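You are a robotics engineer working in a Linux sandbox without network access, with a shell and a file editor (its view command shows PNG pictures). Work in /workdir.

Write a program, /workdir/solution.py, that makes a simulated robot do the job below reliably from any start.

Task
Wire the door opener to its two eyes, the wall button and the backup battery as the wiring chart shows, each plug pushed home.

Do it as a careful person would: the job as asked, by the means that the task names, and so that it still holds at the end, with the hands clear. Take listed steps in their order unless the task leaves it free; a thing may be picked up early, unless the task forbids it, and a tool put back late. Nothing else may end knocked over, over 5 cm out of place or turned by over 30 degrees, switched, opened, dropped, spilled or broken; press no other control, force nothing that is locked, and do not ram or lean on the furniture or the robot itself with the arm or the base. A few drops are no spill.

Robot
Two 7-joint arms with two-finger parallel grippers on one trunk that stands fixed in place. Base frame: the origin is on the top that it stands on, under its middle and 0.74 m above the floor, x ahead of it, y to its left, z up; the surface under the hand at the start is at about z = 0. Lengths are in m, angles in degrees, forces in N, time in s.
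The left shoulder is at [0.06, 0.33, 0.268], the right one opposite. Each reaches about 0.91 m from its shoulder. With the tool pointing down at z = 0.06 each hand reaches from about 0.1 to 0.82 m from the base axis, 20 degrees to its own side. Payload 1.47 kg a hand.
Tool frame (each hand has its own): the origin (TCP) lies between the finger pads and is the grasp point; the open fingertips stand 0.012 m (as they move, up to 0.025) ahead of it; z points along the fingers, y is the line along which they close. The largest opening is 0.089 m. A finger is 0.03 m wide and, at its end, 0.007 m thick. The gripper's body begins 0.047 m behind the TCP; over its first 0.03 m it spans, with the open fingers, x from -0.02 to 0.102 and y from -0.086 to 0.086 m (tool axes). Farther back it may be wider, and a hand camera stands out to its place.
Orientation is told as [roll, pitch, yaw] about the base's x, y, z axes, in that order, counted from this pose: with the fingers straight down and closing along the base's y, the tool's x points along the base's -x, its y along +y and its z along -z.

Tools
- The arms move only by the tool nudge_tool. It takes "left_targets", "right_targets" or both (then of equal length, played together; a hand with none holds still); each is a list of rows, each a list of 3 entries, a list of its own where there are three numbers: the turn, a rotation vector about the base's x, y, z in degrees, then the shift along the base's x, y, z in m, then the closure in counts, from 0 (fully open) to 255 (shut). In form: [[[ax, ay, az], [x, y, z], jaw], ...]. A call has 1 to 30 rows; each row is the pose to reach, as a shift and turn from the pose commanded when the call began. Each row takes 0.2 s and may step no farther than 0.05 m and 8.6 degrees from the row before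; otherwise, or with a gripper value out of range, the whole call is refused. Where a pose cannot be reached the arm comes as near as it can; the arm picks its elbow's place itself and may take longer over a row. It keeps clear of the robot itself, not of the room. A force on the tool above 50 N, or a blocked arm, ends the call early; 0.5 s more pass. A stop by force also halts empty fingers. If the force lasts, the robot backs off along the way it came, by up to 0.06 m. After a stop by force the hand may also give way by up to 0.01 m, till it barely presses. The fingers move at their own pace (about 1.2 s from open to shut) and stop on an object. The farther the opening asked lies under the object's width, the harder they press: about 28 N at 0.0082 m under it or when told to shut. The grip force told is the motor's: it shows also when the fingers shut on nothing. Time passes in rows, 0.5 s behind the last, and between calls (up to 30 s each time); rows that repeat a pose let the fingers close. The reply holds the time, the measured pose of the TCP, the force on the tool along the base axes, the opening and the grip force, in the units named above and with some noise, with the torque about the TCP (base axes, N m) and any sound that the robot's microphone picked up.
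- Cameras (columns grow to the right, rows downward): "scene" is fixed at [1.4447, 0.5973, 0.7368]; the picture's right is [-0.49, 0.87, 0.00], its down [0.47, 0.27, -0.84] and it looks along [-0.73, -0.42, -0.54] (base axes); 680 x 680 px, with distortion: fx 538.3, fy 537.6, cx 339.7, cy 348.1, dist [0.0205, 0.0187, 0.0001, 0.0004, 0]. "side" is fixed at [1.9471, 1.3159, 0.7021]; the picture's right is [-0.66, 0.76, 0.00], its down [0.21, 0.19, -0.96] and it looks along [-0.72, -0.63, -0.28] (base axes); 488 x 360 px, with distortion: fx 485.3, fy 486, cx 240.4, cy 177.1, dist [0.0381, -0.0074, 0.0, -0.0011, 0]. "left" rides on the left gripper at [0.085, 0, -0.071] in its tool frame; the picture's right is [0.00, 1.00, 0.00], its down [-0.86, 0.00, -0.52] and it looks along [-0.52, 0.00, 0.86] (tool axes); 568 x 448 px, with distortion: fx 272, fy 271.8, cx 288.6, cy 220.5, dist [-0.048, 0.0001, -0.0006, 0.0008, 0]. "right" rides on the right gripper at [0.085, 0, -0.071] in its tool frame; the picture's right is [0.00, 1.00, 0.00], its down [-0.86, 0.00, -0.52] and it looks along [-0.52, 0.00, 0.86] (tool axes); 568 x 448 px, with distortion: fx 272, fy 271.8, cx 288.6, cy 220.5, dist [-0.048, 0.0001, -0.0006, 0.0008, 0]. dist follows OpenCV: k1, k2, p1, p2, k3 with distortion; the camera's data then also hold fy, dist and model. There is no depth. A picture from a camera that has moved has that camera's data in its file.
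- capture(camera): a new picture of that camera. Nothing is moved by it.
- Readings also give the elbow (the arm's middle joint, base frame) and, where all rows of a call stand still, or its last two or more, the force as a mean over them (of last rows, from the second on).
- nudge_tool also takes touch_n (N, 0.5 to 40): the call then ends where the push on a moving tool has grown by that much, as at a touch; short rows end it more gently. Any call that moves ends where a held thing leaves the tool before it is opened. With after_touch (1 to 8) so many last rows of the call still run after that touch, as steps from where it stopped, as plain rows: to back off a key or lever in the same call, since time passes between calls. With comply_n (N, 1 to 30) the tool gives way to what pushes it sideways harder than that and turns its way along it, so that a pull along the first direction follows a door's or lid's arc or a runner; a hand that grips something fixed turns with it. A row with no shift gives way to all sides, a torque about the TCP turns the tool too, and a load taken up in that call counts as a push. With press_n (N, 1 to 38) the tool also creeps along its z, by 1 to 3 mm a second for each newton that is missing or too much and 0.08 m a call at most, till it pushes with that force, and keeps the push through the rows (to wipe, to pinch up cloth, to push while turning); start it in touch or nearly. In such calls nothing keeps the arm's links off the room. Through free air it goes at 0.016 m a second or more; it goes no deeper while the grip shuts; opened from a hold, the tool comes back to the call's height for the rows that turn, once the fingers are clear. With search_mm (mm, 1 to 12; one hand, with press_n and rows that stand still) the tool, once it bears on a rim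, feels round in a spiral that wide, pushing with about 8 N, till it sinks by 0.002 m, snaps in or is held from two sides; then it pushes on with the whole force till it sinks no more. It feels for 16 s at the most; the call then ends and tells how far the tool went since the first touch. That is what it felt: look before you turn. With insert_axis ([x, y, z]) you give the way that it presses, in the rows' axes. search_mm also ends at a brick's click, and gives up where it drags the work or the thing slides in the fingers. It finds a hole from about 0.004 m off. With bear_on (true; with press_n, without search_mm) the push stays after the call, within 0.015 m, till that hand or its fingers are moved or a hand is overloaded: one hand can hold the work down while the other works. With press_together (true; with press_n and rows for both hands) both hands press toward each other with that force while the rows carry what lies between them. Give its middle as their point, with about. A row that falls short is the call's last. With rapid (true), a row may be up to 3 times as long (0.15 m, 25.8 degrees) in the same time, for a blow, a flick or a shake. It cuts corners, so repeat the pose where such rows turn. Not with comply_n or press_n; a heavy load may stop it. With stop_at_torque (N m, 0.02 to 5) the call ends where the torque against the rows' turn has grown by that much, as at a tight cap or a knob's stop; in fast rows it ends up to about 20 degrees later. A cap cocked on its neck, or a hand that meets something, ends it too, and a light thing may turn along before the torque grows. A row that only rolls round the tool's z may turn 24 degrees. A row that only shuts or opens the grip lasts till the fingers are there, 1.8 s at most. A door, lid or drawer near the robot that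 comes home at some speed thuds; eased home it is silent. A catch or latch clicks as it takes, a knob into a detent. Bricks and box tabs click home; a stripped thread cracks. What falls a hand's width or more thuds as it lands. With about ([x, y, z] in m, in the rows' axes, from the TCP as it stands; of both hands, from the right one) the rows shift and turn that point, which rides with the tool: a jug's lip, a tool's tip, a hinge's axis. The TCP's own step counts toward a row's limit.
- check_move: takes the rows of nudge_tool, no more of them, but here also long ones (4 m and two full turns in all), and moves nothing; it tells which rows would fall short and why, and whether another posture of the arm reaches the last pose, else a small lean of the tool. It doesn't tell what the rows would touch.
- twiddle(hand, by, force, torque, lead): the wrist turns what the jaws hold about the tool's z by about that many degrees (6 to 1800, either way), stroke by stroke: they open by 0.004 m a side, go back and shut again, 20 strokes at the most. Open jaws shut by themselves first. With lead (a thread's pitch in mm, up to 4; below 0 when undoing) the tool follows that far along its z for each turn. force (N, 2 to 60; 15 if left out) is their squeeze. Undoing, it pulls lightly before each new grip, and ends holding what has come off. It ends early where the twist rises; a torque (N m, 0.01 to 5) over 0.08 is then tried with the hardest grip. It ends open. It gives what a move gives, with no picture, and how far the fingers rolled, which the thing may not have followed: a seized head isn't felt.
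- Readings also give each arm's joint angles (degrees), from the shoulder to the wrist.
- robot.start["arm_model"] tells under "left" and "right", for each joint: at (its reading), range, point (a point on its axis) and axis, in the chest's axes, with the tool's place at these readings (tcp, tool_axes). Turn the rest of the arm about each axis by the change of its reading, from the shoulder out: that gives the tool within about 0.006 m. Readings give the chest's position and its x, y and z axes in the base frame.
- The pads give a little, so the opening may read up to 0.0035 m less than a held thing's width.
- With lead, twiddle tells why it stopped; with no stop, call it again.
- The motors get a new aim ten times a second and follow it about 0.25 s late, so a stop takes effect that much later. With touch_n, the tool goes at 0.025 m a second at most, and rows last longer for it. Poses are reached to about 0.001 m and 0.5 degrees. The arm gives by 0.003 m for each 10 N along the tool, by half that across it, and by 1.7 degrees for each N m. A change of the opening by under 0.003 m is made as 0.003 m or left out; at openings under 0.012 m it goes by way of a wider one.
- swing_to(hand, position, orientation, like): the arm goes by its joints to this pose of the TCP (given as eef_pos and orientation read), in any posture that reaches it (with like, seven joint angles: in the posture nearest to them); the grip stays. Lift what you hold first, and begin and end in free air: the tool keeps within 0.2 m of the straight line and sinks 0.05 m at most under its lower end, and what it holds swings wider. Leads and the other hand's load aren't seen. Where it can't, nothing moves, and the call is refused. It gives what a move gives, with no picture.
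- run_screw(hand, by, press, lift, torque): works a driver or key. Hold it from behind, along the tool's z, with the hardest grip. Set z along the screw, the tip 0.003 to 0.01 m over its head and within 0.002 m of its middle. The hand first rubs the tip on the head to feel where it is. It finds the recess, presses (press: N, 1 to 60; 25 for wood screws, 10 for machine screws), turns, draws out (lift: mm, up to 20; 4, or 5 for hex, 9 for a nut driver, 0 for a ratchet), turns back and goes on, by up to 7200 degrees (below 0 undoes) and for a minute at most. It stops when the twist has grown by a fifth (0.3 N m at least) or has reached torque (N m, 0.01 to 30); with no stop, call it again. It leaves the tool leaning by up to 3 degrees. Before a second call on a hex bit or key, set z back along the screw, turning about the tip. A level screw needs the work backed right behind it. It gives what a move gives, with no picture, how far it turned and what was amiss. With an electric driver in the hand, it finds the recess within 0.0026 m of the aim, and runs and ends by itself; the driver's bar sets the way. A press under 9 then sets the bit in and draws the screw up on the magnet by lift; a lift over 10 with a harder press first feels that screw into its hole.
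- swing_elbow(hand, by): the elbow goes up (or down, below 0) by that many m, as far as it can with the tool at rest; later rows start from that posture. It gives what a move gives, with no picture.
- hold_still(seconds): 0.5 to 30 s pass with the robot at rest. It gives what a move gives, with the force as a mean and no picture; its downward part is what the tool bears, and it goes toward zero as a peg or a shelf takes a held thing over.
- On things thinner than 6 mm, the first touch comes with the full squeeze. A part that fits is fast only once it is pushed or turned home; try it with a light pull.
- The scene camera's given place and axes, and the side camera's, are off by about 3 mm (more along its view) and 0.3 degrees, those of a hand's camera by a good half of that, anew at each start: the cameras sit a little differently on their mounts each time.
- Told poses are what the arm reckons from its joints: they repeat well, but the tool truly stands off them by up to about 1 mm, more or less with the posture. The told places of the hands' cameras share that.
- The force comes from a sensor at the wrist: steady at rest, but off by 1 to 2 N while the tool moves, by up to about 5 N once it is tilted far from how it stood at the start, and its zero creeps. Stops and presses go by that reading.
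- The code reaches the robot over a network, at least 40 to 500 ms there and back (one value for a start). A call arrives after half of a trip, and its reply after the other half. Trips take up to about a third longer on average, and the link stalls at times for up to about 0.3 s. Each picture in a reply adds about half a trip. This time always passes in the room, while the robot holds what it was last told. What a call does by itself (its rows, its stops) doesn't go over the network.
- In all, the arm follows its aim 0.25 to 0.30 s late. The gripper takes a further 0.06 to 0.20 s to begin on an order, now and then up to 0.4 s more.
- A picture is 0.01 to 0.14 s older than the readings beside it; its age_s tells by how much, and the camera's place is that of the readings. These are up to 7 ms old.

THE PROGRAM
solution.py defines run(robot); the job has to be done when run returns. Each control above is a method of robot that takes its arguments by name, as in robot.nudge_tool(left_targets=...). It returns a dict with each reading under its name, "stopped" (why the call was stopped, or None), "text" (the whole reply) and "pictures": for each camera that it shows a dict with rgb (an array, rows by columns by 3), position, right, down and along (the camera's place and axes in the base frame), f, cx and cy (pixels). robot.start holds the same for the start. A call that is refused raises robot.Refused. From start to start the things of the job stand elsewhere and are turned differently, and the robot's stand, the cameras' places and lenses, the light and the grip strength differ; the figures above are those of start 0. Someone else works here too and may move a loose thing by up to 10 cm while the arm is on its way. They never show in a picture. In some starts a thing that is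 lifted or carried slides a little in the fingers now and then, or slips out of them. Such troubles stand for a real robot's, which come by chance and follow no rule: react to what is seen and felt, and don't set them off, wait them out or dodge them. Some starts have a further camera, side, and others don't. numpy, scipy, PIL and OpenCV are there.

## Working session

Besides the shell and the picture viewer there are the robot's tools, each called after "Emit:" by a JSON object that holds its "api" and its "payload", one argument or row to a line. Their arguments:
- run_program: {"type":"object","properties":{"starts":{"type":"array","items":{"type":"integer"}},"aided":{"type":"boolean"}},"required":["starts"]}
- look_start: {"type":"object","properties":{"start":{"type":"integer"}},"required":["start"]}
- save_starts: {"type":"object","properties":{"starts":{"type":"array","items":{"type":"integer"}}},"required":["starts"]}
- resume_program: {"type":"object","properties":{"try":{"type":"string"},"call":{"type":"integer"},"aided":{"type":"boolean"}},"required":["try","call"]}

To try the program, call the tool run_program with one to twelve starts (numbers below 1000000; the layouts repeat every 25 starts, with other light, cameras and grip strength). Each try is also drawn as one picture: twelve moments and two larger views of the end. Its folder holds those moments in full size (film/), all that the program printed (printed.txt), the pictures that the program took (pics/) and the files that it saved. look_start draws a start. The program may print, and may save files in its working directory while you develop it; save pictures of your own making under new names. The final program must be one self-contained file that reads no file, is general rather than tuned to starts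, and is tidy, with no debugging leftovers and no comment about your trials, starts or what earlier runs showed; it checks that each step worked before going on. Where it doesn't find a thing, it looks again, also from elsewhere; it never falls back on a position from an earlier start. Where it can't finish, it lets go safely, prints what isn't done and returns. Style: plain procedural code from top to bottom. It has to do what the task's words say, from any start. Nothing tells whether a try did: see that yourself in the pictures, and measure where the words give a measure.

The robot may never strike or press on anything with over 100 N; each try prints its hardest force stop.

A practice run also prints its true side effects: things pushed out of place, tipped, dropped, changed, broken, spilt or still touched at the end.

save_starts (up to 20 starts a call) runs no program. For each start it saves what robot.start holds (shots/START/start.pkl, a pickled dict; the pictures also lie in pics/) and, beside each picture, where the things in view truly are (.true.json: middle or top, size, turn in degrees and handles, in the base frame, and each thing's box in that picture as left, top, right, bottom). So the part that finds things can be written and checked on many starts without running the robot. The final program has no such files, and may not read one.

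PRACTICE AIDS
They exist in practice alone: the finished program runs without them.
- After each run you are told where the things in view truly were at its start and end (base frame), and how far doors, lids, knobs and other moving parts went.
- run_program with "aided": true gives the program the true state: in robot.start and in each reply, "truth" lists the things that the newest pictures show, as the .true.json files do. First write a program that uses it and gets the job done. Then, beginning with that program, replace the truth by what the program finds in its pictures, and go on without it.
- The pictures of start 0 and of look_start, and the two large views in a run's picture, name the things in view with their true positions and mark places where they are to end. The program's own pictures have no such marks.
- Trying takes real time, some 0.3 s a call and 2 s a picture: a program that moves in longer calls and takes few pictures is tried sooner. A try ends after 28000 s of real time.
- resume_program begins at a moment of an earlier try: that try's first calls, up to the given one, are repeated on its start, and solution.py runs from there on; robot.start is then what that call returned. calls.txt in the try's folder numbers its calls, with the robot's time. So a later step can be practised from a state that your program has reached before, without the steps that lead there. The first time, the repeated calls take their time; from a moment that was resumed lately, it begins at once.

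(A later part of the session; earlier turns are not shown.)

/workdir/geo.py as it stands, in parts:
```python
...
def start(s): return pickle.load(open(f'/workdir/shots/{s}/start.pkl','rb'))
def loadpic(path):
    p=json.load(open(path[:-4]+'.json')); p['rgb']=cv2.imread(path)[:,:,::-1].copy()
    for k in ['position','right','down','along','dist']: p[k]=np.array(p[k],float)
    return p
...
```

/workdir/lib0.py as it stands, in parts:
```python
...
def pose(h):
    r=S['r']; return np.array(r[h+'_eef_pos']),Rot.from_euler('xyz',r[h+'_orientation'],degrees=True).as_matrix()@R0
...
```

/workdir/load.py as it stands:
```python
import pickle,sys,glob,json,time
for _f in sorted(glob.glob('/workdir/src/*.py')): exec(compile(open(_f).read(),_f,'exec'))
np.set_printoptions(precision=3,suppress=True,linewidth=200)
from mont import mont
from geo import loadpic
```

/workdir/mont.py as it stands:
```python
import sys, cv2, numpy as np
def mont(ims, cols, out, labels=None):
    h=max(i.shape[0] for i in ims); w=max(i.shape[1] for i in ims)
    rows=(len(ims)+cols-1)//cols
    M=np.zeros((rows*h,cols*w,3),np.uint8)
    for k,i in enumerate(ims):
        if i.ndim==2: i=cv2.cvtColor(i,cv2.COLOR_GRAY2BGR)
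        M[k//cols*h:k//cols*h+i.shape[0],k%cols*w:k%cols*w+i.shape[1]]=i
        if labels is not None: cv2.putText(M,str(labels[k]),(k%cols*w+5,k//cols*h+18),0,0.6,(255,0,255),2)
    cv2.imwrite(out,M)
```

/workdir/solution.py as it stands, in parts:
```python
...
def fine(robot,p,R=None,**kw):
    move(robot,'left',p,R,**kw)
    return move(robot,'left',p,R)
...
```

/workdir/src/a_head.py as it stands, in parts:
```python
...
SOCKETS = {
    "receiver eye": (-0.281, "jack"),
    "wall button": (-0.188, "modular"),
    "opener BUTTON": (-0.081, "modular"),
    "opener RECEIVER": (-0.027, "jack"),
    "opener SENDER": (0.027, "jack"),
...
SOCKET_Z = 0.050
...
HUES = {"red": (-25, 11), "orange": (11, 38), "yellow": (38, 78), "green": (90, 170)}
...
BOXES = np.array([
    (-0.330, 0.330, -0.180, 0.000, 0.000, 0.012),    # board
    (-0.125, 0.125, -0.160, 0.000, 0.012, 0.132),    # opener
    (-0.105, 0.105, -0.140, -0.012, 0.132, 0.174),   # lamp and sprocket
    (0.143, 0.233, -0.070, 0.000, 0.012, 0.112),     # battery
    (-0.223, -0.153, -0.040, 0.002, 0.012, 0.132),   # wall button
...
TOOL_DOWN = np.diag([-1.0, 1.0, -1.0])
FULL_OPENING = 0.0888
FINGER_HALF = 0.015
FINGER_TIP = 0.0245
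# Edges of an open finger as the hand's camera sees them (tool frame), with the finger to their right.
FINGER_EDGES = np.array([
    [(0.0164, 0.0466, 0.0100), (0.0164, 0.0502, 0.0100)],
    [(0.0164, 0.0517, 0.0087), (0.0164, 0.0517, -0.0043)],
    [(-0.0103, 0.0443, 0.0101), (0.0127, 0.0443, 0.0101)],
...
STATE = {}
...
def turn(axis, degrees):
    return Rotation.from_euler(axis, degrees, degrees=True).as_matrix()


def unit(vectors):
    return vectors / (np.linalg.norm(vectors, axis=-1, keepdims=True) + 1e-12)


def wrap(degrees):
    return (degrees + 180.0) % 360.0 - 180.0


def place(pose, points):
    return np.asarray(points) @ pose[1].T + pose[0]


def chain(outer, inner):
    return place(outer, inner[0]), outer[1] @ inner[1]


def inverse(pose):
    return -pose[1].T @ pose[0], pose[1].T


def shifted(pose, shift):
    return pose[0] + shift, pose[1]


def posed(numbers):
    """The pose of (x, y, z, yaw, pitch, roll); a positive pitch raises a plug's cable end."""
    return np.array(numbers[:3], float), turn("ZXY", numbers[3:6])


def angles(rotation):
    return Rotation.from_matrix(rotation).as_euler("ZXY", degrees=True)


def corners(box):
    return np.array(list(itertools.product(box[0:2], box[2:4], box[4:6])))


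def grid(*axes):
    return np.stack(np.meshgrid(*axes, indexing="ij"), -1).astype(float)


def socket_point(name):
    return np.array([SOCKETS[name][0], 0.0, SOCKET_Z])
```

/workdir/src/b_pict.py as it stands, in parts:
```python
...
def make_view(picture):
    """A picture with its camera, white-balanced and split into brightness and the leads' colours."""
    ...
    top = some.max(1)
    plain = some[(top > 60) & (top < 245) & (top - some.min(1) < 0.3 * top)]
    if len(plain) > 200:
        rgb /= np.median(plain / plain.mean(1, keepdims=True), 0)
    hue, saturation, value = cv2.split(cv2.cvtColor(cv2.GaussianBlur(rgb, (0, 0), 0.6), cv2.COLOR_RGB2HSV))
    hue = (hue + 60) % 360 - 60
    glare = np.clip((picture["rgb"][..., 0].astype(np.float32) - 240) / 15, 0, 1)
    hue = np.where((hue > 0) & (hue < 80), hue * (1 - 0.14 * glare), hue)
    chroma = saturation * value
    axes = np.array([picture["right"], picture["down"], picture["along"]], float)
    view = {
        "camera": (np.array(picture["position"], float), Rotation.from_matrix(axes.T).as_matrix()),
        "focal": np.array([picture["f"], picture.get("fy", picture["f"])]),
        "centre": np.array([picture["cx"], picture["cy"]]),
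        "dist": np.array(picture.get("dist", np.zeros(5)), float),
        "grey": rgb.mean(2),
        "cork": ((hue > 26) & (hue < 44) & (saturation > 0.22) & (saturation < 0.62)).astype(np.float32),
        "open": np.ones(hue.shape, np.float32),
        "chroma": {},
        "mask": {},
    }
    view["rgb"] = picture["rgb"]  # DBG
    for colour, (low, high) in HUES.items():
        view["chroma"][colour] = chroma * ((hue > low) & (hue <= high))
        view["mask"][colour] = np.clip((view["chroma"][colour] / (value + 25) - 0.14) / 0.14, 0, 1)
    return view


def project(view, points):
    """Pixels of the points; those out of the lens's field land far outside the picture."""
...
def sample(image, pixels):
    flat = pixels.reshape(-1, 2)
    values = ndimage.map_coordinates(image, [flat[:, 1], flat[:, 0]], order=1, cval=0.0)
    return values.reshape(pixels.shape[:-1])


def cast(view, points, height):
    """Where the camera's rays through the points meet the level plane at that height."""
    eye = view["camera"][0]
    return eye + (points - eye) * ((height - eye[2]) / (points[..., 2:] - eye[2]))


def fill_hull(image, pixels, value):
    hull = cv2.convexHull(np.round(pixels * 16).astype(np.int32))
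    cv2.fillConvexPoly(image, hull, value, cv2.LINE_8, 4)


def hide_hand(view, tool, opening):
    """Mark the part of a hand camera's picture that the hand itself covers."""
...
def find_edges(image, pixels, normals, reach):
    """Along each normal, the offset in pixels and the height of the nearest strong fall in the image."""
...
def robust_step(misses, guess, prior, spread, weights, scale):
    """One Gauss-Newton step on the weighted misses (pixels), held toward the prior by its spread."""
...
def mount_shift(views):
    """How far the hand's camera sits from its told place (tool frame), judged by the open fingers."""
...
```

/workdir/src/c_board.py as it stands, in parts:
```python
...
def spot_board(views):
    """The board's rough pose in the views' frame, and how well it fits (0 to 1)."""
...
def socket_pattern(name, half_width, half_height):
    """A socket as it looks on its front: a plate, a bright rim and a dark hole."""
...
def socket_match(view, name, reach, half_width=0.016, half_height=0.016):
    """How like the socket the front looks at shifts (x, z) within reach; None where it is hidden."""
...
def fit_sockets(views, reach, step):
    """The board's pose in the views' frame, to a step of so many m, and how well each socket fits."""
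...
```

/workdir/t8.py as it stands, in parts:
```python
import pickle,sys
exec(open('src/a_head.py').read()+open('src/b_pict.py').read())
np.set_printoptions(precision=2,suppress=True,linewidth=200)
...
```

```bash
cd /workdir; cat >> load.py <<'EOF'
def hand_view(path,board=None,opening=0.0888,hand='left',s=0,shift=np.zeros(3)):
    d=pickle.load(open(f'/workdir/shots/{s}/start.pkl','rb'))
    v0=make_view(d['pictures'][hand]); t0=(np.array(d[hand+'_eef_pos']),turn('xyz',d[hand+'_orientation'])@TOOL_DOWN)
    mount=chain(inverse(t0),v0['camera'])
    v=make_view(loadpic(path))
    if board is not None: v['camera']=chain(inverse(board),v['camera'])
    v['tool']=chain(v['camera'],inverse(mount))
    v['camera']=shifted(v['camera'],v['tool'][1]@shift)
    hide_hand(v,v['tool'],opening)
    return v
EOF
cat > t11.py <<'EOF'
exec(open('load.py').read())
sh=np.array([0.8,1.2,-0.6])*1e-3
fs=[('003_start0/pics/019',0.0888),('004_start0/pics/005',0.031),('004_start0/pics/047',0.031),('004_start0/pics/020',0.015),('004_start0/pics/063',0.015),('003_start0/pics/021',0.0888),('003_start0/pics/024',0.0888),('003_start0/pics/026',0.0888),('003_start0/pics/028',0.0888)]
for err in ([0,0,0,0],[0.008,-0.008,0,2],[-0.012,0.006,0,-3]):
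    B=posed(np.array([0.566,0.154,0,0,0,0])+[*err,0,0])
    for reach,step in ((0.022,0.001),(0.003,0.0002)):
        V=[hand_view(f'runs/{f}_left.png',B,o,shift=sh) for f,o in fs[:3]]
        t=time.time(); p,sc=fit_sockets(V,reach,step); B=chain(B,p); print(B[0]*1e3,angles(B[1])[0],np.array(sc).round(2),time.time()-t)
V=[hand_view(f'runs/{f}_left.png',B,o,shift=sh) for f,o in fs]
ims=[]
for v,(f,o) in zip(V,fs):
    out=[]
    for n in SOCKETS:
        m=socket_match(v,n,0.004)
        if m is not None:
            k=np.array(np.unravel_index(m.argmax(),m.shape)); out.append((n[-8:],((k-len(m)//2)*.25).tolist(),round(float(m.max()),2)))
            xs=np.arange(-80,81)*FACE_CELL
            px=project(v,socket_point(n)+grid(xs,[0],xs)[:,0]); g=np.log(sample(v['grey'],px)+12); g=((g-g.min())/np.ptp(g)*255).astype(np.uint8).T[::-1].copy()
            cv2.drawMarker(g,(80,80),255,0,5); ims.append(g)
    print(f,v['camera'][0],out)
for n in ('wall button','opener BUTTON','opener SENDER','backup battery'):
    g=socket_pattern(n,80,80); ims.append(((g-g.min())/np.ptp(g)*255).astype(np.uint8).T)
mont(ims,10,'v/a.png')
EOF
python t11.py
```

```text
[566. 155.   0.] 3.975693351829396e-15 [0.93 0.88 0.91 0.9  0.94] 0.2731790542602539
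[565.6 155.4   0. ] 0.34377467707849835 [0.94 0.91 0.93 0.92 0.94] 0.05469942092895508
[565.656 155.715   0.   ] 0.47211254631780686 [0.96 0.85 0.89 0.88 0.94] 0.23804426193237305
[565.659 155.315   0.   ] 0.2811266146075326 [0.94 0.9  0.93 0.91 0.94] 0.05426478385925293
[565.774 155.377   0.   ] 0.05577490736439732 [0.81 0.86 0.91 0.88 0.94 0.8 ] 0.2496652603149414
[565.574 155.377   0.   ] 0.32315521175878187 [0.94 0.91 0.93 0.92 0.94] 0.053240299224853516
003_start0/pics/019 [-0.024  0.197  0.196] [('l button', [0.0, 0.0], 0.94), ('r BUTTON', [-0.25, 0.0], 0.91), ('RECEIVER', [0.0, 0.25], 0.93), ('r SENDER', [-0.25, 0.0], 0.92)]
004_start0/pics/005 [-0.11   0.194  0.119] [('r SENDER', [0.25, 0.0], 0.95)]
004_start0/pics/047 [-0.26   0.246  0.118] []
004_start0/pics/020 [-0.185  0.171  0.115] [('r BUTTON', [0.5, -0.5], 0.94)]
004_start0/pics/063 [-0.023  0.17   0.116] [(' BATTERY', [0.0, 0.0], 0.95)]
003_start0/pics/021 [-0.185  0.172  0.138] [('l button', [0.0, -0.5], 0.96)]
003_start0/pics/024 [-0.256  0.172  0.137] [('iver eye', [0.25, -0.75], 0.92)]
003_start0/pics/026 [-0.064  0.172  0.137] [('r BUTTON', [-0.25, 0.0], 0.92), ('RECEIVER', [0.0, 0.0], 0.93)]
003_start0/pics/028 [0.056 0.171 0.138] [('r BUTTON', [-0.25, 0.25], 0.93), ('r SENDER', [-0.25, 0.25], 0.96), (' BATTERY', [-0.25, 0.0], 0.92), (' battery', [-1.0, 0.25], 0.91)]
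```

View /workdir/v/a.png

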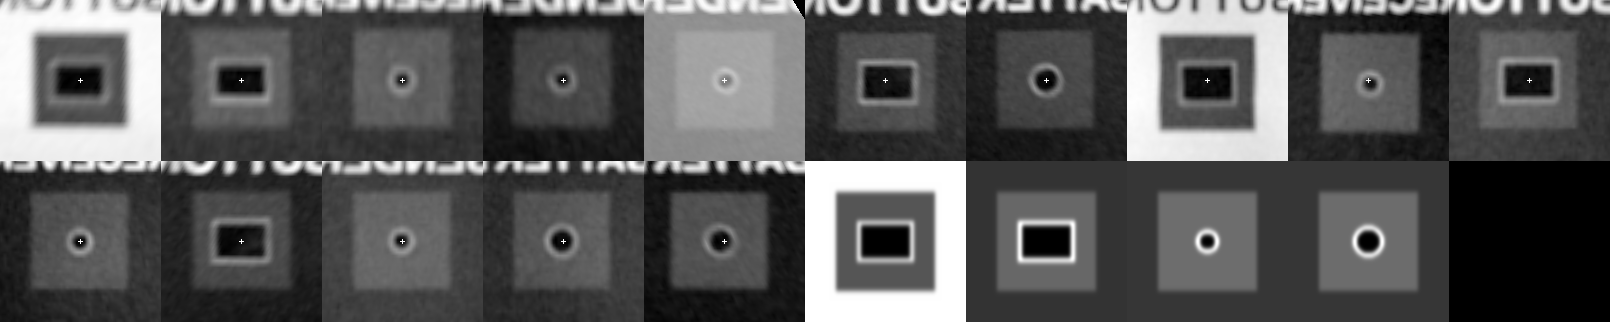

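```bash
cd /workdir; python - <<'EOF'
s=open('src/b_pict.py').read()
s=s.replace('''        "chroma": {},
        "mask": {},
    }
''','''        "tint": {colour: tint * ((hue > low) & (hue <= high)) for colour, (low, high) in HUES.items()},
    }
''').replace('''    for colour, (low, high) in HUES.items():
        view["chroma"][colour] = chroma * ((hue > low) & (hue <= high))
        view["mask"][colour] = np.clip((view["chroma"][colour] / (value + 25) - 0.14) / 0.14, 0, 1)
''','').replace("    chroma = saturation * value\n","    tint = saturation * value / (value + 25)\n")
s=s.replace('''def cast(view''','''def coloured(view, colour, pixels):
    return np.clip((sample(view["tint"][colour], pixels) - 0.16) / 0.14, 0, 1)


def cast(view''')
open('src/b_pict.py','w').write(s)
EOF
cat > src/d_plug.py <<'EOF'


# ---------------------------------------------------------------- finding the plugs

def plug_parts():
    """Points that span a plug's body and its strain relief (plug frame)."""
    def section(y, half, radius):
        around = np.radians(np.arange(11.25, 360, 22.5))
        rim = np.stack([np.cos(around), 0 * around, np.sin(around)], 1)
        return np.sign(rim) * (half - radius) + radius * rim + (0, y, 0)

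    body = [section(0.0, 0.0068, 0.002), section(0.001, PLUG_HALF, 0.0025),
            section(0.026, PLUG_HALF, 0.0025), section(0.030, 0.0045, 0.003)]
    return np.vstack(body), np.vstack([section(0.029, 0.004, 0.004), section(PLUG_LENGTH, 0.0028, 0.0028)])


PLUG_PARTS = plug_parts()


def outline(view, pose):
    """Points on a plug's outline in the view (plug frame) and the outward normals in the picture."""
    pixels = [project(view, place(pose, part)).astype(np.float32) for part in PLUG_PARTS]
    points, normals = [], []
    for part, own, other in zip(PLUG_PARTS, pixels, pixels[::-1]):
        loop = cv2.convexHull(own, returnPoints=False)[:, 0]
        loop = np.append(loop, loop[0])
        run = np.append(0, np.cumsum(np.linalg.norm(np.diff(own[loop], axis=0), axis=1)))
        marks = np.linspace(0, run[-1], 44 if part is PLUG_PARTS[0] else 14, endpoint=False)
        on_loop = np.stack([np.interp(marks, run, axis) for axis in part[loop].T], 1)
        along = unit(np.diff(own[loop], axis=0))[np.clip(np.searchsorted(run, marks, "right") - 1, 0, len(loop) - 2)]
        cover = cv2.convexHull(other)
        free = np.array([cv2.pointPolygonTest(cover, tuple(pixel), True) < -1
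                         for pixel in project(view, place(pose, on_loop))]) & (on_loop[:, 1] < 0.039)
        points.append(on_loop[free])
        normals.append(along[free, ::-1] * (1, -1))
    return np.vstack(points), np.vstack(normals)


def plug_likeness(views, colour, pose):
    """How like a plug in this pose the pictures look (about 0 to 1); None where none of them shows it."""
    total, seen = 0.0, 0.0
    for view in views:
        points, normals = outline(view, pose)
        pixels = project(view, place(pose, points))
        step = normals * max(1.5, 0.0022 * view["focal"][0] / np.linalg.norm(pose[0] - view["camera"][0]))
        visible = sample(view["open"], pixels + step) * sample(view["open"], pixels - step)
        inner = np.where(points[:, 1:2] > 0.030, 0.6, 1.0) * step
        contrast = coloured(view, colour, pixels - inner) - coloured(view, colour, pixels + step)
        total, seen = total + (visible * contrast).sum(), seen + visible.sum()
    return total / seen if seen > 25 else None


def fit_plug(views, colour, numbers, spread, reaches=(0.004, 0.003, 0.002, 0.0015)):
    """The pose numbers that lay the plug's outline on the pictures, starting from and held toward the given."""
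    prior = numbers = np.array(numbers, float)
    for reach in reaches:
        found = []
        for view in views:
            points, normals = outline(view, posed(numbers))
            pixels = project(view, place(posed(numbers), points))
            span = max(2.0, reach * view["focal"][0] / np.linalg.norm(numbers[:3] - view["camera"][0]))
            offsets, falls = find_edges(view["tint"][colour], pixels, normals, span)
            edges = pixels + offsets[:, None] * normals
            weights = np.clip(falls / 0.03, 0, 1) * sample(view["open"], edges + 2 * normals)
            found.append((view, points, normals, edges, weights, span))

        def misses(guess):
            return np.concatenate([((project(view, place(posed(guess), points)) - edges) * normals).sum(1)
                                   for view, points, normals, edges, _, _ in found])

        for _ in range(2):
            numbers = robust_step(misses, numbers, prior, np.array(spread), np.concatenate([f[4] for f in found]),
                                  0.7 * max(f[5] for f in found))
    return numbers


LYING = (0.01, 0.01, 1e-5, 30, 0.01, 0.01)
TILTED = (0.01, 0.01, 0.003, 30, 6, 6)


def table_view(view):
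    """The view without what stands on the board and without the plugs that are home."""
    view = dict(view, open=view["open"].copy())
    for box in BOXES:
        points = corners(box)
        points = points[((points - view["camera"][0]) @ view["camera"][1])[:, 2] > 0.01]
        if len(points) > 2:
            fill_hull(view["open"], project(view, points), 0)
    for name in STATE["home"]:
        points = socket_point(name) + corners((-0.009, 0.009, 0.0, 0.036, -0.009, 0.009))
        if np.abs(project(view, points)).max() < 2000:
            fill_hull(view["open"], project(view, points), 0)
    return view


def find_plugs(views, colour, area=(-0.56, 0.56, -0.10, 0.30)):
    """Pose numbers of the plugs of that colour that lie on the table, the best seen first."""
    views = [table_view(view) for view in views]
    xs, ys = np.arange(area[0], area[1], 0.0015), np.arange(area[2], area[3], 0.0015)
    total, seen = 0.0, 0.05
    for view in views:
        pixels = project(view, grid(xs, ys, [PLUG_HALF])[:, :, 0])
        weight = sample(view["open"], pixels)
        total, seen = total + weight * coloured(view, colour, pixels), seen + weight
    solid = ndimage.gaussian_filter(total / seen, 3.3) - 0.5 * ndimage.gaussian_filter(total / seen, 12)
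    peaks = np.argwhere((solid == ndimage.maximum_filter(solid, 9)) & (solid > 0.38))
    plugs = []
    for i, j in peaks[np.argsort(-solid[tuple(peaks.T)])][:8]:
        middle = np.array([xs[i], ys[j], PLUG_HALF])
        near = [view for view in views if sample(view["open"], project(view, middle)) > 0.5]
        guesses = [[*(middle - turn("z", yaw) @ (0, 0.015, 0)), yaw, 0, 0] for yaw in range(0, 360, 15)]
        likeness = np.array([plug_likeness(near, colour, posed(guess)) or 0 for guess in guesses])
        axis = int(np.argmax(likeness + np.roll(likeness, 12)))
        fits = [fit_plug(near, colour, guesses[k % 24], LYING) for k in (axis, axis + 12) if likeness.max() > 0.25]
        plugs += [((plug_likeness(near, colour, posed(fit)) or 0) + 0.3 * cable_shown(near, colour, fit), fit)
                  for fit in fits]
    STATE["dbg"] = plugs  # DBG
    kept = []
    for likeness, numbers in sorted(plugs, key=lambda plug: -plug[0]):
        if likeness > 0.75 and all(np.linalg.norm(middle_of(numbers) - middle_of(other)) > 0.013 for other in kept):
            kept.append(numbers)
    return kept


def middle_of(numbers):
    return place(posed(numbers), (0, 0.015, 0))


def cable_shown(views, colour, numbers):
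    """How much more of the colour lies behind the plug than before it (-1 to 1)."""
    ends = grid([-0.002, 0, 0.002], [0.036, 0.041, 0.046, -0.006, -0.011, -0.016], [0])[:, :, 0]
    shown = [coloured(view, colour, project(view, place(posed(numbers), ends))).max(0) for view in views]
    return np.mean(shown, 0) @ np.repeat([1, -1], 3) / 3
EOF
cat > t12.py <<'EOF'
exec(open('load.py').read())
STATE['home']=[]
sh=np.array([0.8,1.2,-0.6])*1e-3
B=posed([0.5656,0.1553,0,0.1,0,0])
fs=[('003_start0/pics/011',0.031),('003_start0/pics/019',0.0888),('004_start0/pics/005',0.031),('004_start0/pics/011',0.031),('004_start0/pics/047',0.031),('004_start0/pics/044',0.028)]
T=json.load(open('shots/0/pics/000_scene.true.json'))
T=T if isinstance(T,list) else T['things']
for t in T:
    if 'plug' in t['name']:
        c=t['name'].split()[0]; L={'red':.05,'yellow':.053}.get(c,.054); yaw=t['yaw']-180
        print(c,(np.array(t['centre'])-turn('z',yaw)@(0,0.04-L/2,0)-[0.566,0.154,0])*1e3,wrap(yaw))
ims=[]
for f,o in fs:
    v=hand_view(f'runs/{f}_left.png',B,o,shift=sh); im=cv2.resize(v['rgb'][:300,:,::-1],None,fx=1.6,fy=1.6,interpolation=cv2.INTER_CUBIC)
    t0=time.time()
    for c in HUES:
        P=find_plugs([v],c); print(f,c,[(p[:2]*1e3).round(1).tolist()+[round(float(wrap(p[3])),1)] for p in P],np.array([p[0] for p in STATE['dbg']]).round(2))
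        for p in P:
            pts,n=outline(v,posed(p))
            for q in project(v,place(posed(p),pts)): cv2.circle(im,tuple(((q+.5)*1.6-.5).round().astype(int).tolist()),0,(255,0,0),-1)
    print(time.time()-t0)
    ims.append(im)
mont(ims,2,'v/a.png')
EOF
python t12.py
```

```text
orange [357.641 126.483   8.   ] 36.0
orange [252.641  48.483   8.   ] 36.0
red [ 66.307 103.057   8.   ] 5.0
red [-63.693  93.057   8.   ] 5.0
yellow [ 0.355 51.601  8.   ] -7.0
yellow [-128.645   67.601    8.   ] -7.0
green [-196.305  134.857    8.   ] 31.0
green [-307.305   67.857    8.   ] 31.0
003_start0/pics/011 red [[-63.8, 92.7, 6.2], [65.9, 102.6, 5.4]] [1.29 0.45 1.29 0.47]
003_start0/pics/011 orange [] []
003_start0/pics/011 yellow [[0.9, 51.6, -5.6], [-130.0, 68.0, -9.6]] [1.23 0.39 0.26 1.09]
003_start0/pics/011 green [[-196.1, 133.7, 31.2], [-308.4, 66.4, 30.1]] [1.28 0.45 1.3  0.44]
0.39439845085144043
003_start0/pics/019 red [[66.4, 102.2, 5.0], [-64.3, 92.2, 5.1]] [1.3  0.5  1.3  0.48]
003_start0/pics/019 orange [] []
003_start0/pics/019 yellow [[-128.5, 66.4, -6.2], [0.0, 49.8, -8.6]] [0.49 1.21 0.49 1.13]
003_start0/pics/019 green [[-195.9, 133.8, 32.4]] [0.98 0.78]
0.28528499603271484
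004_start0/pics/005 red [[-63.7, 92.7, 5.0]] [1.2  0.51]
004_start0/pics/005 orange [] []
004_start0/pics/005 yellow [[-128.4, 67.2, -7.4]] [0.33 0.31 0.67 1.2 ]
004_start0/pics/005 green [[-195.4, 133.8, 30.5], [-311.3, 66.6, 12.8]] [1.3  0.42 0.59 0.84 0.34 0.6 ]
0.2730288505554199
004_start0/pics/011 red [[-63.8, 93.2, 5.2]] [1.1  0.68]
004_start0/pics/011 orange [] []
004_start0/pics/011 yellow [[-128.3, 67.3, -6.8]] [ 0.06 -0.1   0.33  0.43  0.8   0.98  0.8   0.99]
004_start0/pics/011 green [[-195.1, 134.1, 31.7]] [1.   0.77]
0.2690272331237793
004_start0/pics/047 red [[-64.4, 94.0, 9.6]] [0.43 0.27 1.07 0.69]
004_start0/pics/047 orange [] []
004_start0/pics/047 yellow [] [0.   0.22]
004_start0/pics/047 green [[-307.8, 66.8, 30.1], [-196.2, 134.3, 31.3]] [1.2  0.52 1.2  0.61]
0.43668317794799805
004_start0/pics/044 red [] [0.41 0.47]
004_start0/pics/044 orange [] []
004_start0/pics/044 yellow [] [0.   0.53 0.   0.29]
004_start0/pics/044 green [[-307.5, 67.1, 30.6]] [1.3  0.43]
0.2340555191040039
```

View /workdir/v/a.png

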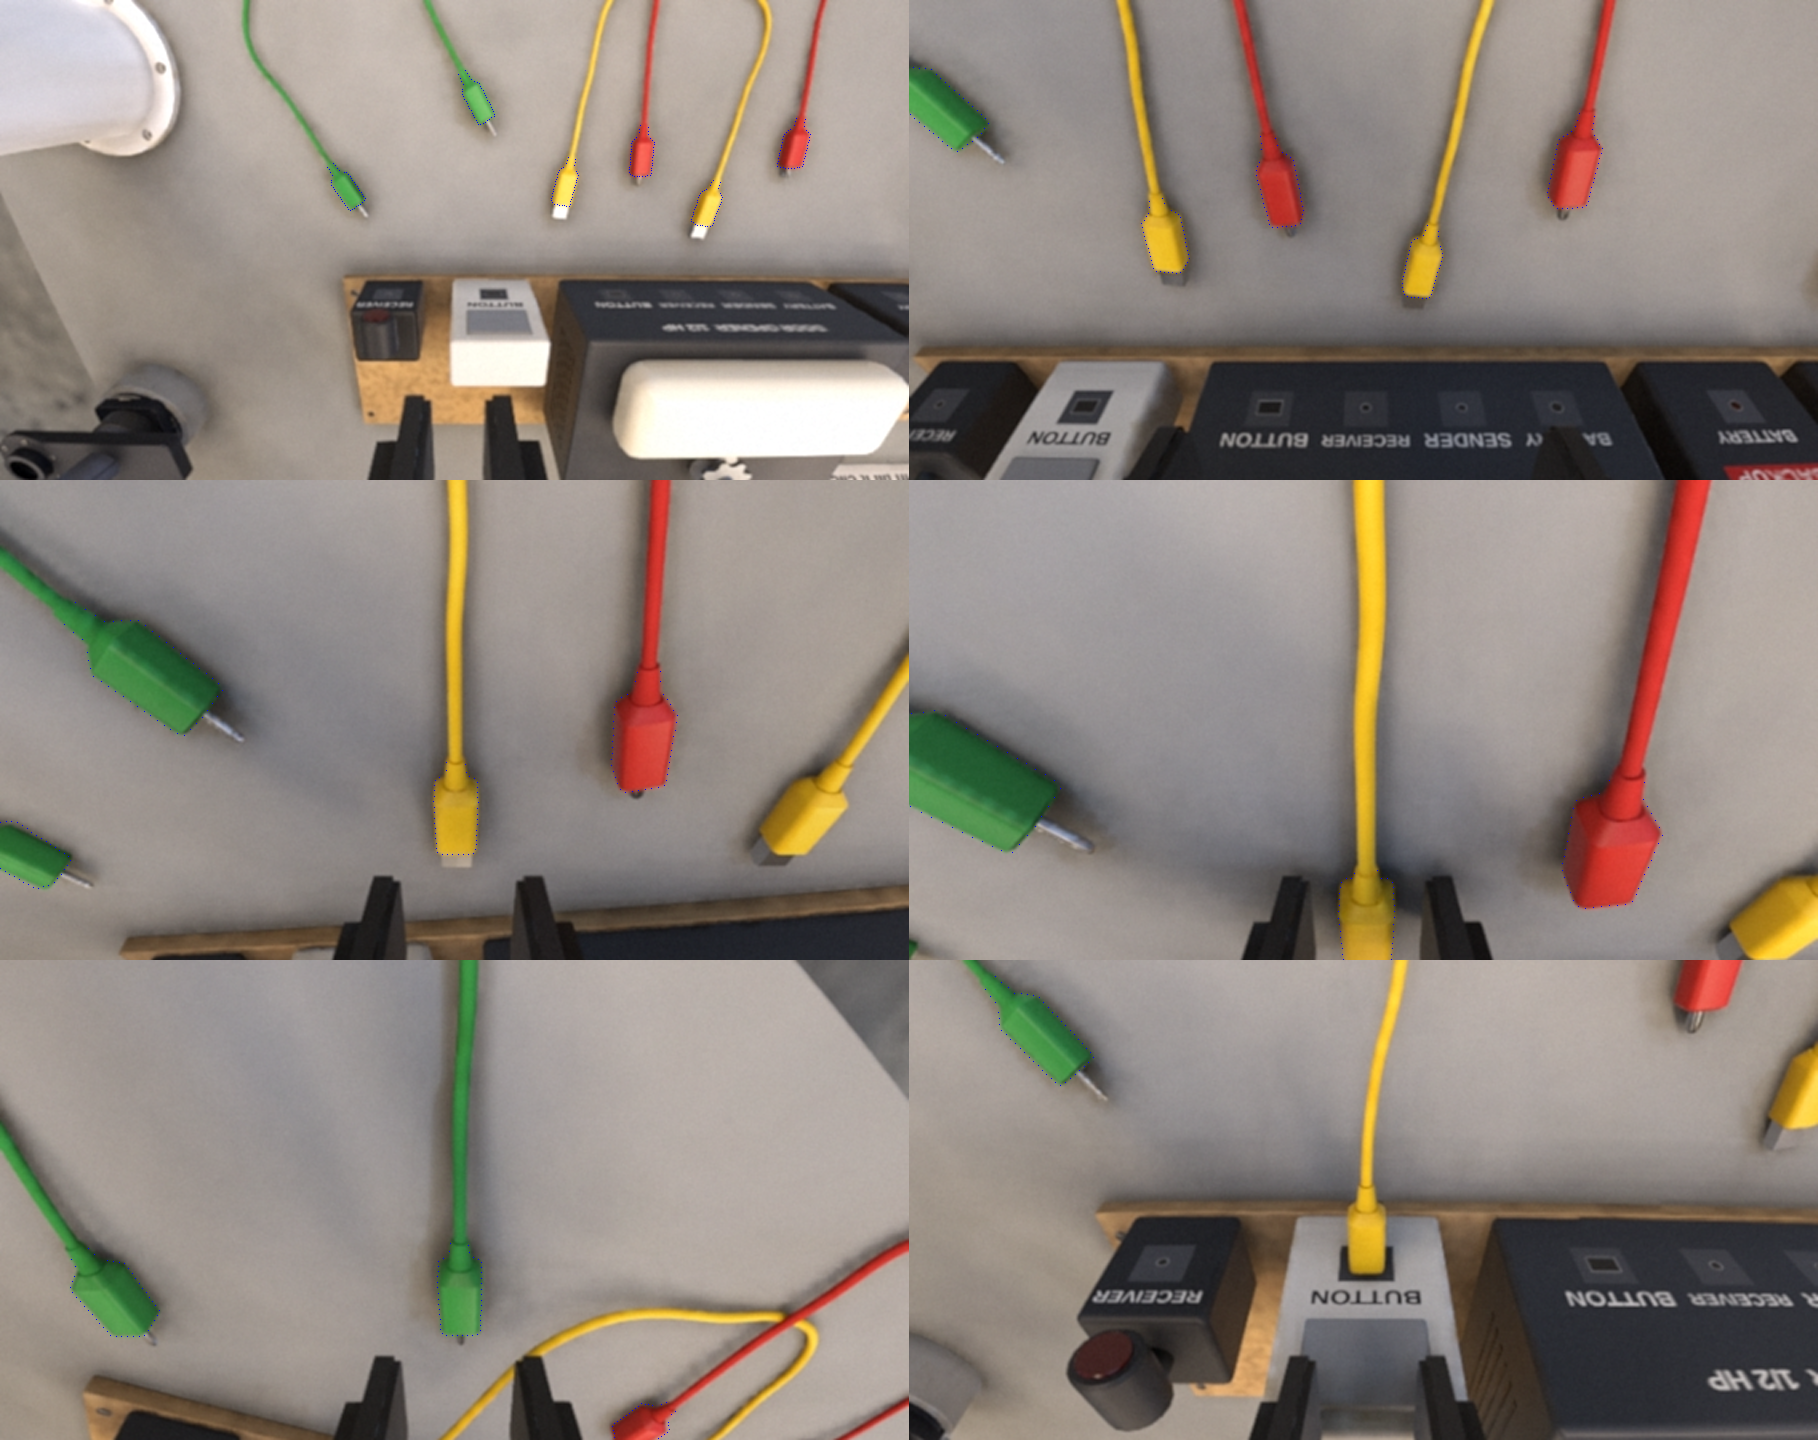

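```bash
cd /workdir; python - <<'EOF'
s=open('src/d_plug.py').read()
old=s[s.index("    for box in BOXES:"):s.index("def find_plugs")]
new='''    plugs = [np.repeat(socket_point(name), 2) + (-0.009, 0.009, 0.0, 0.036, -0.009, 0.009) for name in STATE["home"]]
    for box in [*BOXES, *plugs]:
        pixels = project(view, filled(box, 0.012))
        pixels = pixels[(np.abs(pixels - view["centre"]) < 1.25 * view["centre"]).all(1)]
        if len(pixels) > 2:
            fill_hull(view["open"], pixels, 0)
    return view


'''
open('src/d_plug.py','w').write(s.replace(old,new))
s=open('src/a_head.py').read()
s=s.replace('''def socket_point(name)''','''def filled(box, spacing):
    """Points that fill the box, no farther apart than the spacing."""
    spans = np.reshape(box, (3, 2))
    return grid(*(np.linspace(low, high, int(np.ceil((high - low) / spacing)) + 1) for low, high in spans)).reshape(-1, 3)


def socket_point(name)''')
open('src/a_head.py','w').write(s)
EOF
python t12.py | grep -A4 005 | head -8
cat > src/e_arm.py <<'EOF'


# ---------------------------------------------------------------- moving the arm

def reading(name, hand=None):
    return STATE["reply"][f"{hand or STATE['hand']}_{name}"]


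def tool_pose(hand=None):
    in_base = np.array(reading("eef_pos", hand)), turn("xyz", reading("orientation", hand)) @ TOOL_DOWN
    return chain(inverse(STATE["board"]), in_base)


def hand_turn(yaw, tilt, roll=0.0):
    """The tool over a plug that lies at this yaw: leaning back toward the cable, the camera behind."""
    return turn("ZYXZ"[:3], [yaw, -roll, -tilt]) @ turn("z", -90) @ TOOL_DOWN


def shoulder(hand=None):
    point = np.add(STATE["model"][hand or STATE["hand"]]["point"][1], STATE["reply"]["chest position"])
    return place(inverse(STATE["board"]), point)


def strain(pose, hand=None):
    """By how many m the pose lies beyond the arm's easy reach, or too near its column; below 0 it is fine."""
    axis = pose[1][:, 2]
    wrist = pose[0] - WRIST_BACK * axis - shoulder(hand)
    stretch = np.linalg.norm(wrist - WRIST_ASIDE * unit(wrist - (wrist @ axis) * axis))
    parts = place(pose, [(0, 0, 0), (0.05, 0, -0.08), (0, 0, -WRIST_BACK)]) - shoulder(hand)
    return max(stretch - EASY_STRETCH, EASY_NEARNESS - np.linalg.norm(parts[:, :2], axis=1).min())


def leaned(pose, pivot, limit=40):
    """The pose, leaned about the pivot toward or away from the arm as little as easy reach asks."""
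    across = unit(np.cross(pivot - shoulder(), (0, 0, 1)))
    options = []
    for lean in sorted(range(-limit, limit + 1, 2), key=abs):
        rotation = Rotation.from_rotvec(lean * across, degrees=True).as_matrix()
        options.append((pivot + rotation @ (pose[0] - pivot), rotation @ pose[1]))
    return min(options, key=lambda option: max(strain(option), 0))


def rows_through(path, start, jaw, step, degrees=7.5):
    """Rows that lead from the start through the poses of the path."""
    rows, last, to_base = [], start, STATE["board"][1]
    for pose in path:
        twist = Rotation.from_matrix(pose[1] @ last[1].T).as_rotvec(degrees=True)
        count = int(max(1, np.ceil(np.linalg.norm(pose[0] - last[0]) / step), np.ceil(np.linalg.norm(twist) / degrees)))
        for part in np.arange(1, count + 1) / count:
            rows.append((last[0] + part * (pose[0] - last[0]),
                         Rotation.from_rotvec(part * twist, degrees=True).as_matrix() @ last[1]))
        last = pose
    return rows


def as_targets(poses, start, jaw):
    to_base = STATE["board"][1]
    return [[(to_base @ Rotation.from_matrix(rotation @ start[1].T).as_rotvec(degrees=True)).tolist(),
             (to_base @ (position - start[0])).tolist(), jaw] for position, rotation in poses]


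def move(path, opening=None, step=0.04, **options):
    """Move the working hand through the poses; True if nothing stopped it."""
    if opening is not None:
        STATE["jaw"] = int(round(255 * (1 - opening / FULL_OPENING)))
    poses = rows_through(path, tool_pose(), STATE["jaw"], step)
    for first in range(0, len(poses), 30):
        targets = as_targets(poses[first:first + 30], tool_pose(), STATE["jaw"])
        STATE["reply"] = STATE["robot"].nudge_tool(**{STATE["hand"] + "_targets": targets}, **options)
        log("move", len(targets), options)  # DBG
        if STATE["reply"]["stopped"]:
            return False
    return True


def swing(hand, pose):
    """Take an arm to the pose by its joints, into the plain posture with the elbow up."""
    position, rotation = chain(STATE["board"], pose)
    outward = position - WRIST_BACK * rotation[:, 2] - place(STATE["board"], shoulder(hand))
    bearing = np.degrees(np.arctan2(outward[1], outward[0]))
    orientation = Rotation.from_matrix(rotation @ TOOL_DOWN).as_euler("xyz", degrees=True)
    sense = -np.sign(STATE["model"][hand]["axis"][0][2])
    like = [-sense * bearing, 10, 0, 110, 0, 70, sense * wrap(180 + orientation[2] - bearing)]
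    STATE["reply"] = STATE["robot"].swing_to(hand=hand, position=position.tolist(), orientation=orientation.tolist(),
                                             like=[float(angle) for angle in like])
    log("swing", hand, np.round(like), STATE["reply"][hand + "_joint angles"])  # DBG


def view_of(picture, camera):
    """The picture as a view in the board's frame."""
    view = make_view(picture)
    view["camera"] = chain(inverse(STATE["board"]), view["camera"])
    if camera in STATE["mount"]:
        view["tool"] = tool_pose(camera)
        view["camera"] = shifted(view["camera"], view["tool"][1] @ STATE["mount"][camera])
        hide_hand(view, view["tool"], reading("gripper_width", camera))
    return view


def look(camera=None):
    camera = camera or STATE["hand"]
    reply = STATE["robot"].capture(camera=camera)
    view = view_of(reply["pictures"][camera], camera)
    keep(view, reply)  # DBG
    return view


def viewpoint(target, yaw, tilt, distance, drop=0.0):
    """The tool pose from which the camera sees the target just above the fingers, or higher by the drop."""
    rotation = hand_turn(yaw, tilt)
    sight = turn("y", -31 + drop) @ (0, 0, 1)
    return leaned((np.array(target) - rotation @ (CAMERA_PLACE + distance * sight), rotation), np.array(target))
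EOF
python - <<'EOF'
s=open('/workdir/src/a_head.py').read()
s=s.replace('''FINGER_TIP = 0.0245
''','''FINGER_TIP = 0.0245
CAMERA_PLACE = np.array([0.085, 0.0, -0.071])
WRIST_BACK, WRIST_ASIDE = 0.247, 0.076
EASY_STRETCH, EASY_NEARNESS = 0.630, 0.205
''')
open('/workdir/src/a_head.py','w').write(s)
s=open('/workdir/src/e_arm.py').read()
s=s.replace('turn("ZYXZ"[:3], ','turn("ZYX", ').replace("def rows_through(path, start, jaw, step, degrees=7.5):\n    \"\"\"Rows that lead from the start through the poses of the path.\"\"\"\n    rows, last, to_base = [], start, STATE[\"board\"][1]","def steps_through(path, start, step, degrees=7.5):\n    \"\"\"Poses that lead in small steps from the start through those of the path.\"\"\"\n    rows, last = [], start").replace('rows_through(path, tool_pose(), STATE["jaw"], step)','steps_through(path, tool_pose(), step)')
open('/workdir/src/e_arm.py','w').write(s)
EOF
cat > src/y_debug.py <<'EOF'


import pickle, os, time  # DBG
LOG = []  # DBG
def log(*words):  # DBG
    r = STATE["reply"]; h = STATE.get("hand") or "left"; p = tool_pose(h)  # DBG
    e = Rotation.from_matrix(p[1] @ TOOL_DOWN @ turn("z", 90)).as_euler("ZYX", degrees=True) * (1, -1, -1)  # DBG
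    extra = [l for l in r["text"].split("\n") if not l.startswith(("right", "left", "chest", "time"))]  # DBG
    line = " ".join([f"{r['time']:.1f}", *map(str, words), "|", str((p[0] * 1e3).round(1).tolist()), str(e[[0, 2, 1]].round(1).tolist()), "F", str((STATE["board"][1].T @ r[h + "_contact_force"]).round(1).tolist()), "w", str(r[h + "_gripper_width"]), "J", str(np.round(r[h + "_joint angles"]).astype(int).tolist()), *extra])  # DBG
    with open("log.txt", "a") as f: f.write(line + "\n")  # DBG
def note(*words):  # DBG
    words = [(w.round(4).tolist() if isinstance(w, np.ndarray) else round(float(w), 4) if isinstance(w, float) else w) for w in words]  # DBG
    with open("log.txt", "a") as f: f.write("   # " + " ".join(map(str, words)) + "\n")  # DBG
def keep(view, reply):  # DBG
    n = len(LOG); LOG.append(n); os.makedirs("views", exist_ok=True)  # DBG
    cam, pic = next(iter(reply["pictures"].items()))  # DBG
    with open(f"views/{n:03d}.pkl", "wb") as f: pickle.dump(dict(picture=dict(pic, rgb=cv2.imencode(".png", pic["rgb"])[1]), camera=cam, truth=reply.get("truth"), state={k: v for k, v in STATE.items() if k not in ("robot", "dbg", "reply", "views")}, reply={k: v for k, v in STATE["reply"].items() if k != "pictures"}), f)  # DBG
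    note("view", n, cam)  # DBG
    view["n"] = n; STATE["truth"] = reply.get("truth")  # DBG
EOF
cat > src/f_setup.py <<'EOF'


# ---------------------------------------------------------------- getting ready

def holding_pose(name, grip):
    """The tool's pose when the plug that it holds (grip: its pose in the tool frame) is home in the socket."""
    return chain((socket_point(name), np.eye(3)), inverse(grip))


def find_board(start):
    """Find the board roughly, from the first pictures or else from new ones; True if found."""
    views = [view_of(picture, camera) for camera, picture in start["pictures"].items() if camera != "side"]
    for yaw in (None, 35, -35):
        if yaw is not None:
            for hand in STATE["mount"]:
                swing(hand, (shoulder(hand) + turn("z", yaw) @ (0.3, 0, 0.2), turn("z", yaw + 20) @ TOOL_DOWN))
            views += [look(camera) for camera in ("scene", *STATE["mount"])]
        board, fit = spot_board(views)
        note("board", board[0], angles(board[1])[0], fit)  # DBG
        if fit > 0.56:
            STATE["board"] = board
            return True
    return False


def choose_hand():
    """Take the hand that best reaches all sockets, and park the other one."""
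    def worst(hand):
        return max(strain((socket_point(name) + (0, 0.03, 0.02), hand_turn(0, TILT)), hand) for name in SOCKETS)

    STATE["hand"], idle = sorted(STATE["mount"], key=worst)
    away = np.sign(place(STATE["board"], shoulder(idle))[1])
    spot = place(STATE["board"], shoulder(idle)) * (1, 1, 0) + (0.28, 0.04 * away, 0.44)
    swing(idle, chain(inverse(STATE["board"]), (spot, turn("z", -40 * away) @ TOOL_DOWN)))


def measure_board():
    """Set the board's frame by the sockets, seen from near; True if they were found."""
    swing(STATE["hand"], viewpoint((0, 0, SOCKET_Z), 0, 10, 0.33))
    for distance in (0.24, 0.29):
        views = []
        for x in (-0.225, 0.0, 0.225):
            move([viewpoint((x, 0, SOCKET_Z), 0, 18, distance, 2)], FULL_OPENING)
            views.append(look())
        shift = mount_shift(views)
        STATE["mount"][STATE["hand"]] += shift
        for view in views:
            view["camera"] = shifted(view["camera"], view["tool"][1] @ shift)
        for reach, step in ((0.022, 0.001), (0.003, 0.0002), (0.001, 0.0001)):
            board, fits = fit_sockets(views, reach, step)
            STATE["board"] = chain(STATE["board"], board)
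            for view in views:
                view["camera"] = chain(inverse(board), view["camera"])
        note("mount", shift * 1e3, "board", STATE["board"][0] * 1e3, angles(STATE["board"][1])[0], np.array(fits))  # DBG
        if np.sum(np.array(fits) > 0.6) >= 4:
            return True
    return False
EOF
cat > src/z_run.py <<'EOF'


TILT = 19
def run(robot):
    STATE.update(robot=robot, reply=robot.start, model=robot.start["arm_model"], board=posed(np.zeros(6)),
                 mount={"left": np.zeros(3), "right": np.zeros(3)}, hand="left", jaw=0, home=[])
    print(find_board(robot.start))
    choose_hand()
    print(measure_board())
    views = []
    for x in (0.22, 0.0, -0.22):
        move([viewpoint((x, 0.10, 0), 0, -8, 0.38, 8)])
        views.append(look())
    for colour in HUES:
        note(colour, *find_plugs(views, colour))
    note([(t["name"], place(inverse(STATE["board"]), t["centre"]).round(3).tolist()) for t in STATE["truth"] or []])
    h = STATE["hand"]
    for pose in [((0.35, 0.1, 0.03), hand_turn(0, 19)), ((-0.38, 0.1, 0.03), hand_turn(0, 19)), ((-0.3, 0.1, 0.03), hand_turn(-90, 19)), ((0, 0.1, 0.03), hand_turn(120, 19))]:
        r = robot.check_move(**{h + "_targets": as_targets([(np.array(pose[0]), pose[1])], tool_pose(), 0)})
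        note(strain((np.array(pose[0]), pose[1])), {k: v for k, v in r.items() if k != "pictures"})
    move([(np.array((0.2, 0.1, 0.2)), hand_turn(0, 19)), (np.array((0.35, 0.1, 0.2)), hand_turn(0, 19))])
    note({k: v for k, v in STATE["reply"].items() if not k.startswith(("left", "right", "truth", "pict"))})
    move([tool_pose()])
    move([shifted(tool_pose(), (-0.02, 0, 0))])
EOF
cat > build.sh <<'EOF'
#!/bin/bash
cd /workdir
if [ "$1" = final ]; then cat $(ls src/*.py | grep -v y_debug) | grep -v '# DBG$' > solution.py; else cat src/*.py > solution.py; fi
python -c "import ast;ast.parse(open('solution.py').read())" && wc -l solution.py
EOF
chmod +x build.sh; ./build.sh
```

```text
004_start0/pics/005 red [[-63.7, 92.7, 5.0]] [1.2  0.51]
004_start0/pics/005 orange [] []
004_start0/pics/005 yellow [[-128.4, 67.2, -7.4]] [0.33 0.31 0.67 1.2 ]
004_start0/pics/005 green [[-195.4, 133.8, 30.5], [-311.3, 66.6, 12.8]] [1.3  0.42 0.59 0.84 0.34 0.6 ]
0.2656717300415039
004_start0/pics/011 red [[-63.8, 93.2, 5.2]] [1.1  0.68]
004_start0/pics/011 orange [] []
004_start0/pics/011 yellow [[-128.3, 67.3, -6.8]] [ 0.06 -0.1   0.33  0.43  0.8   0.96  0.8   0.99]
701 solution.py
```

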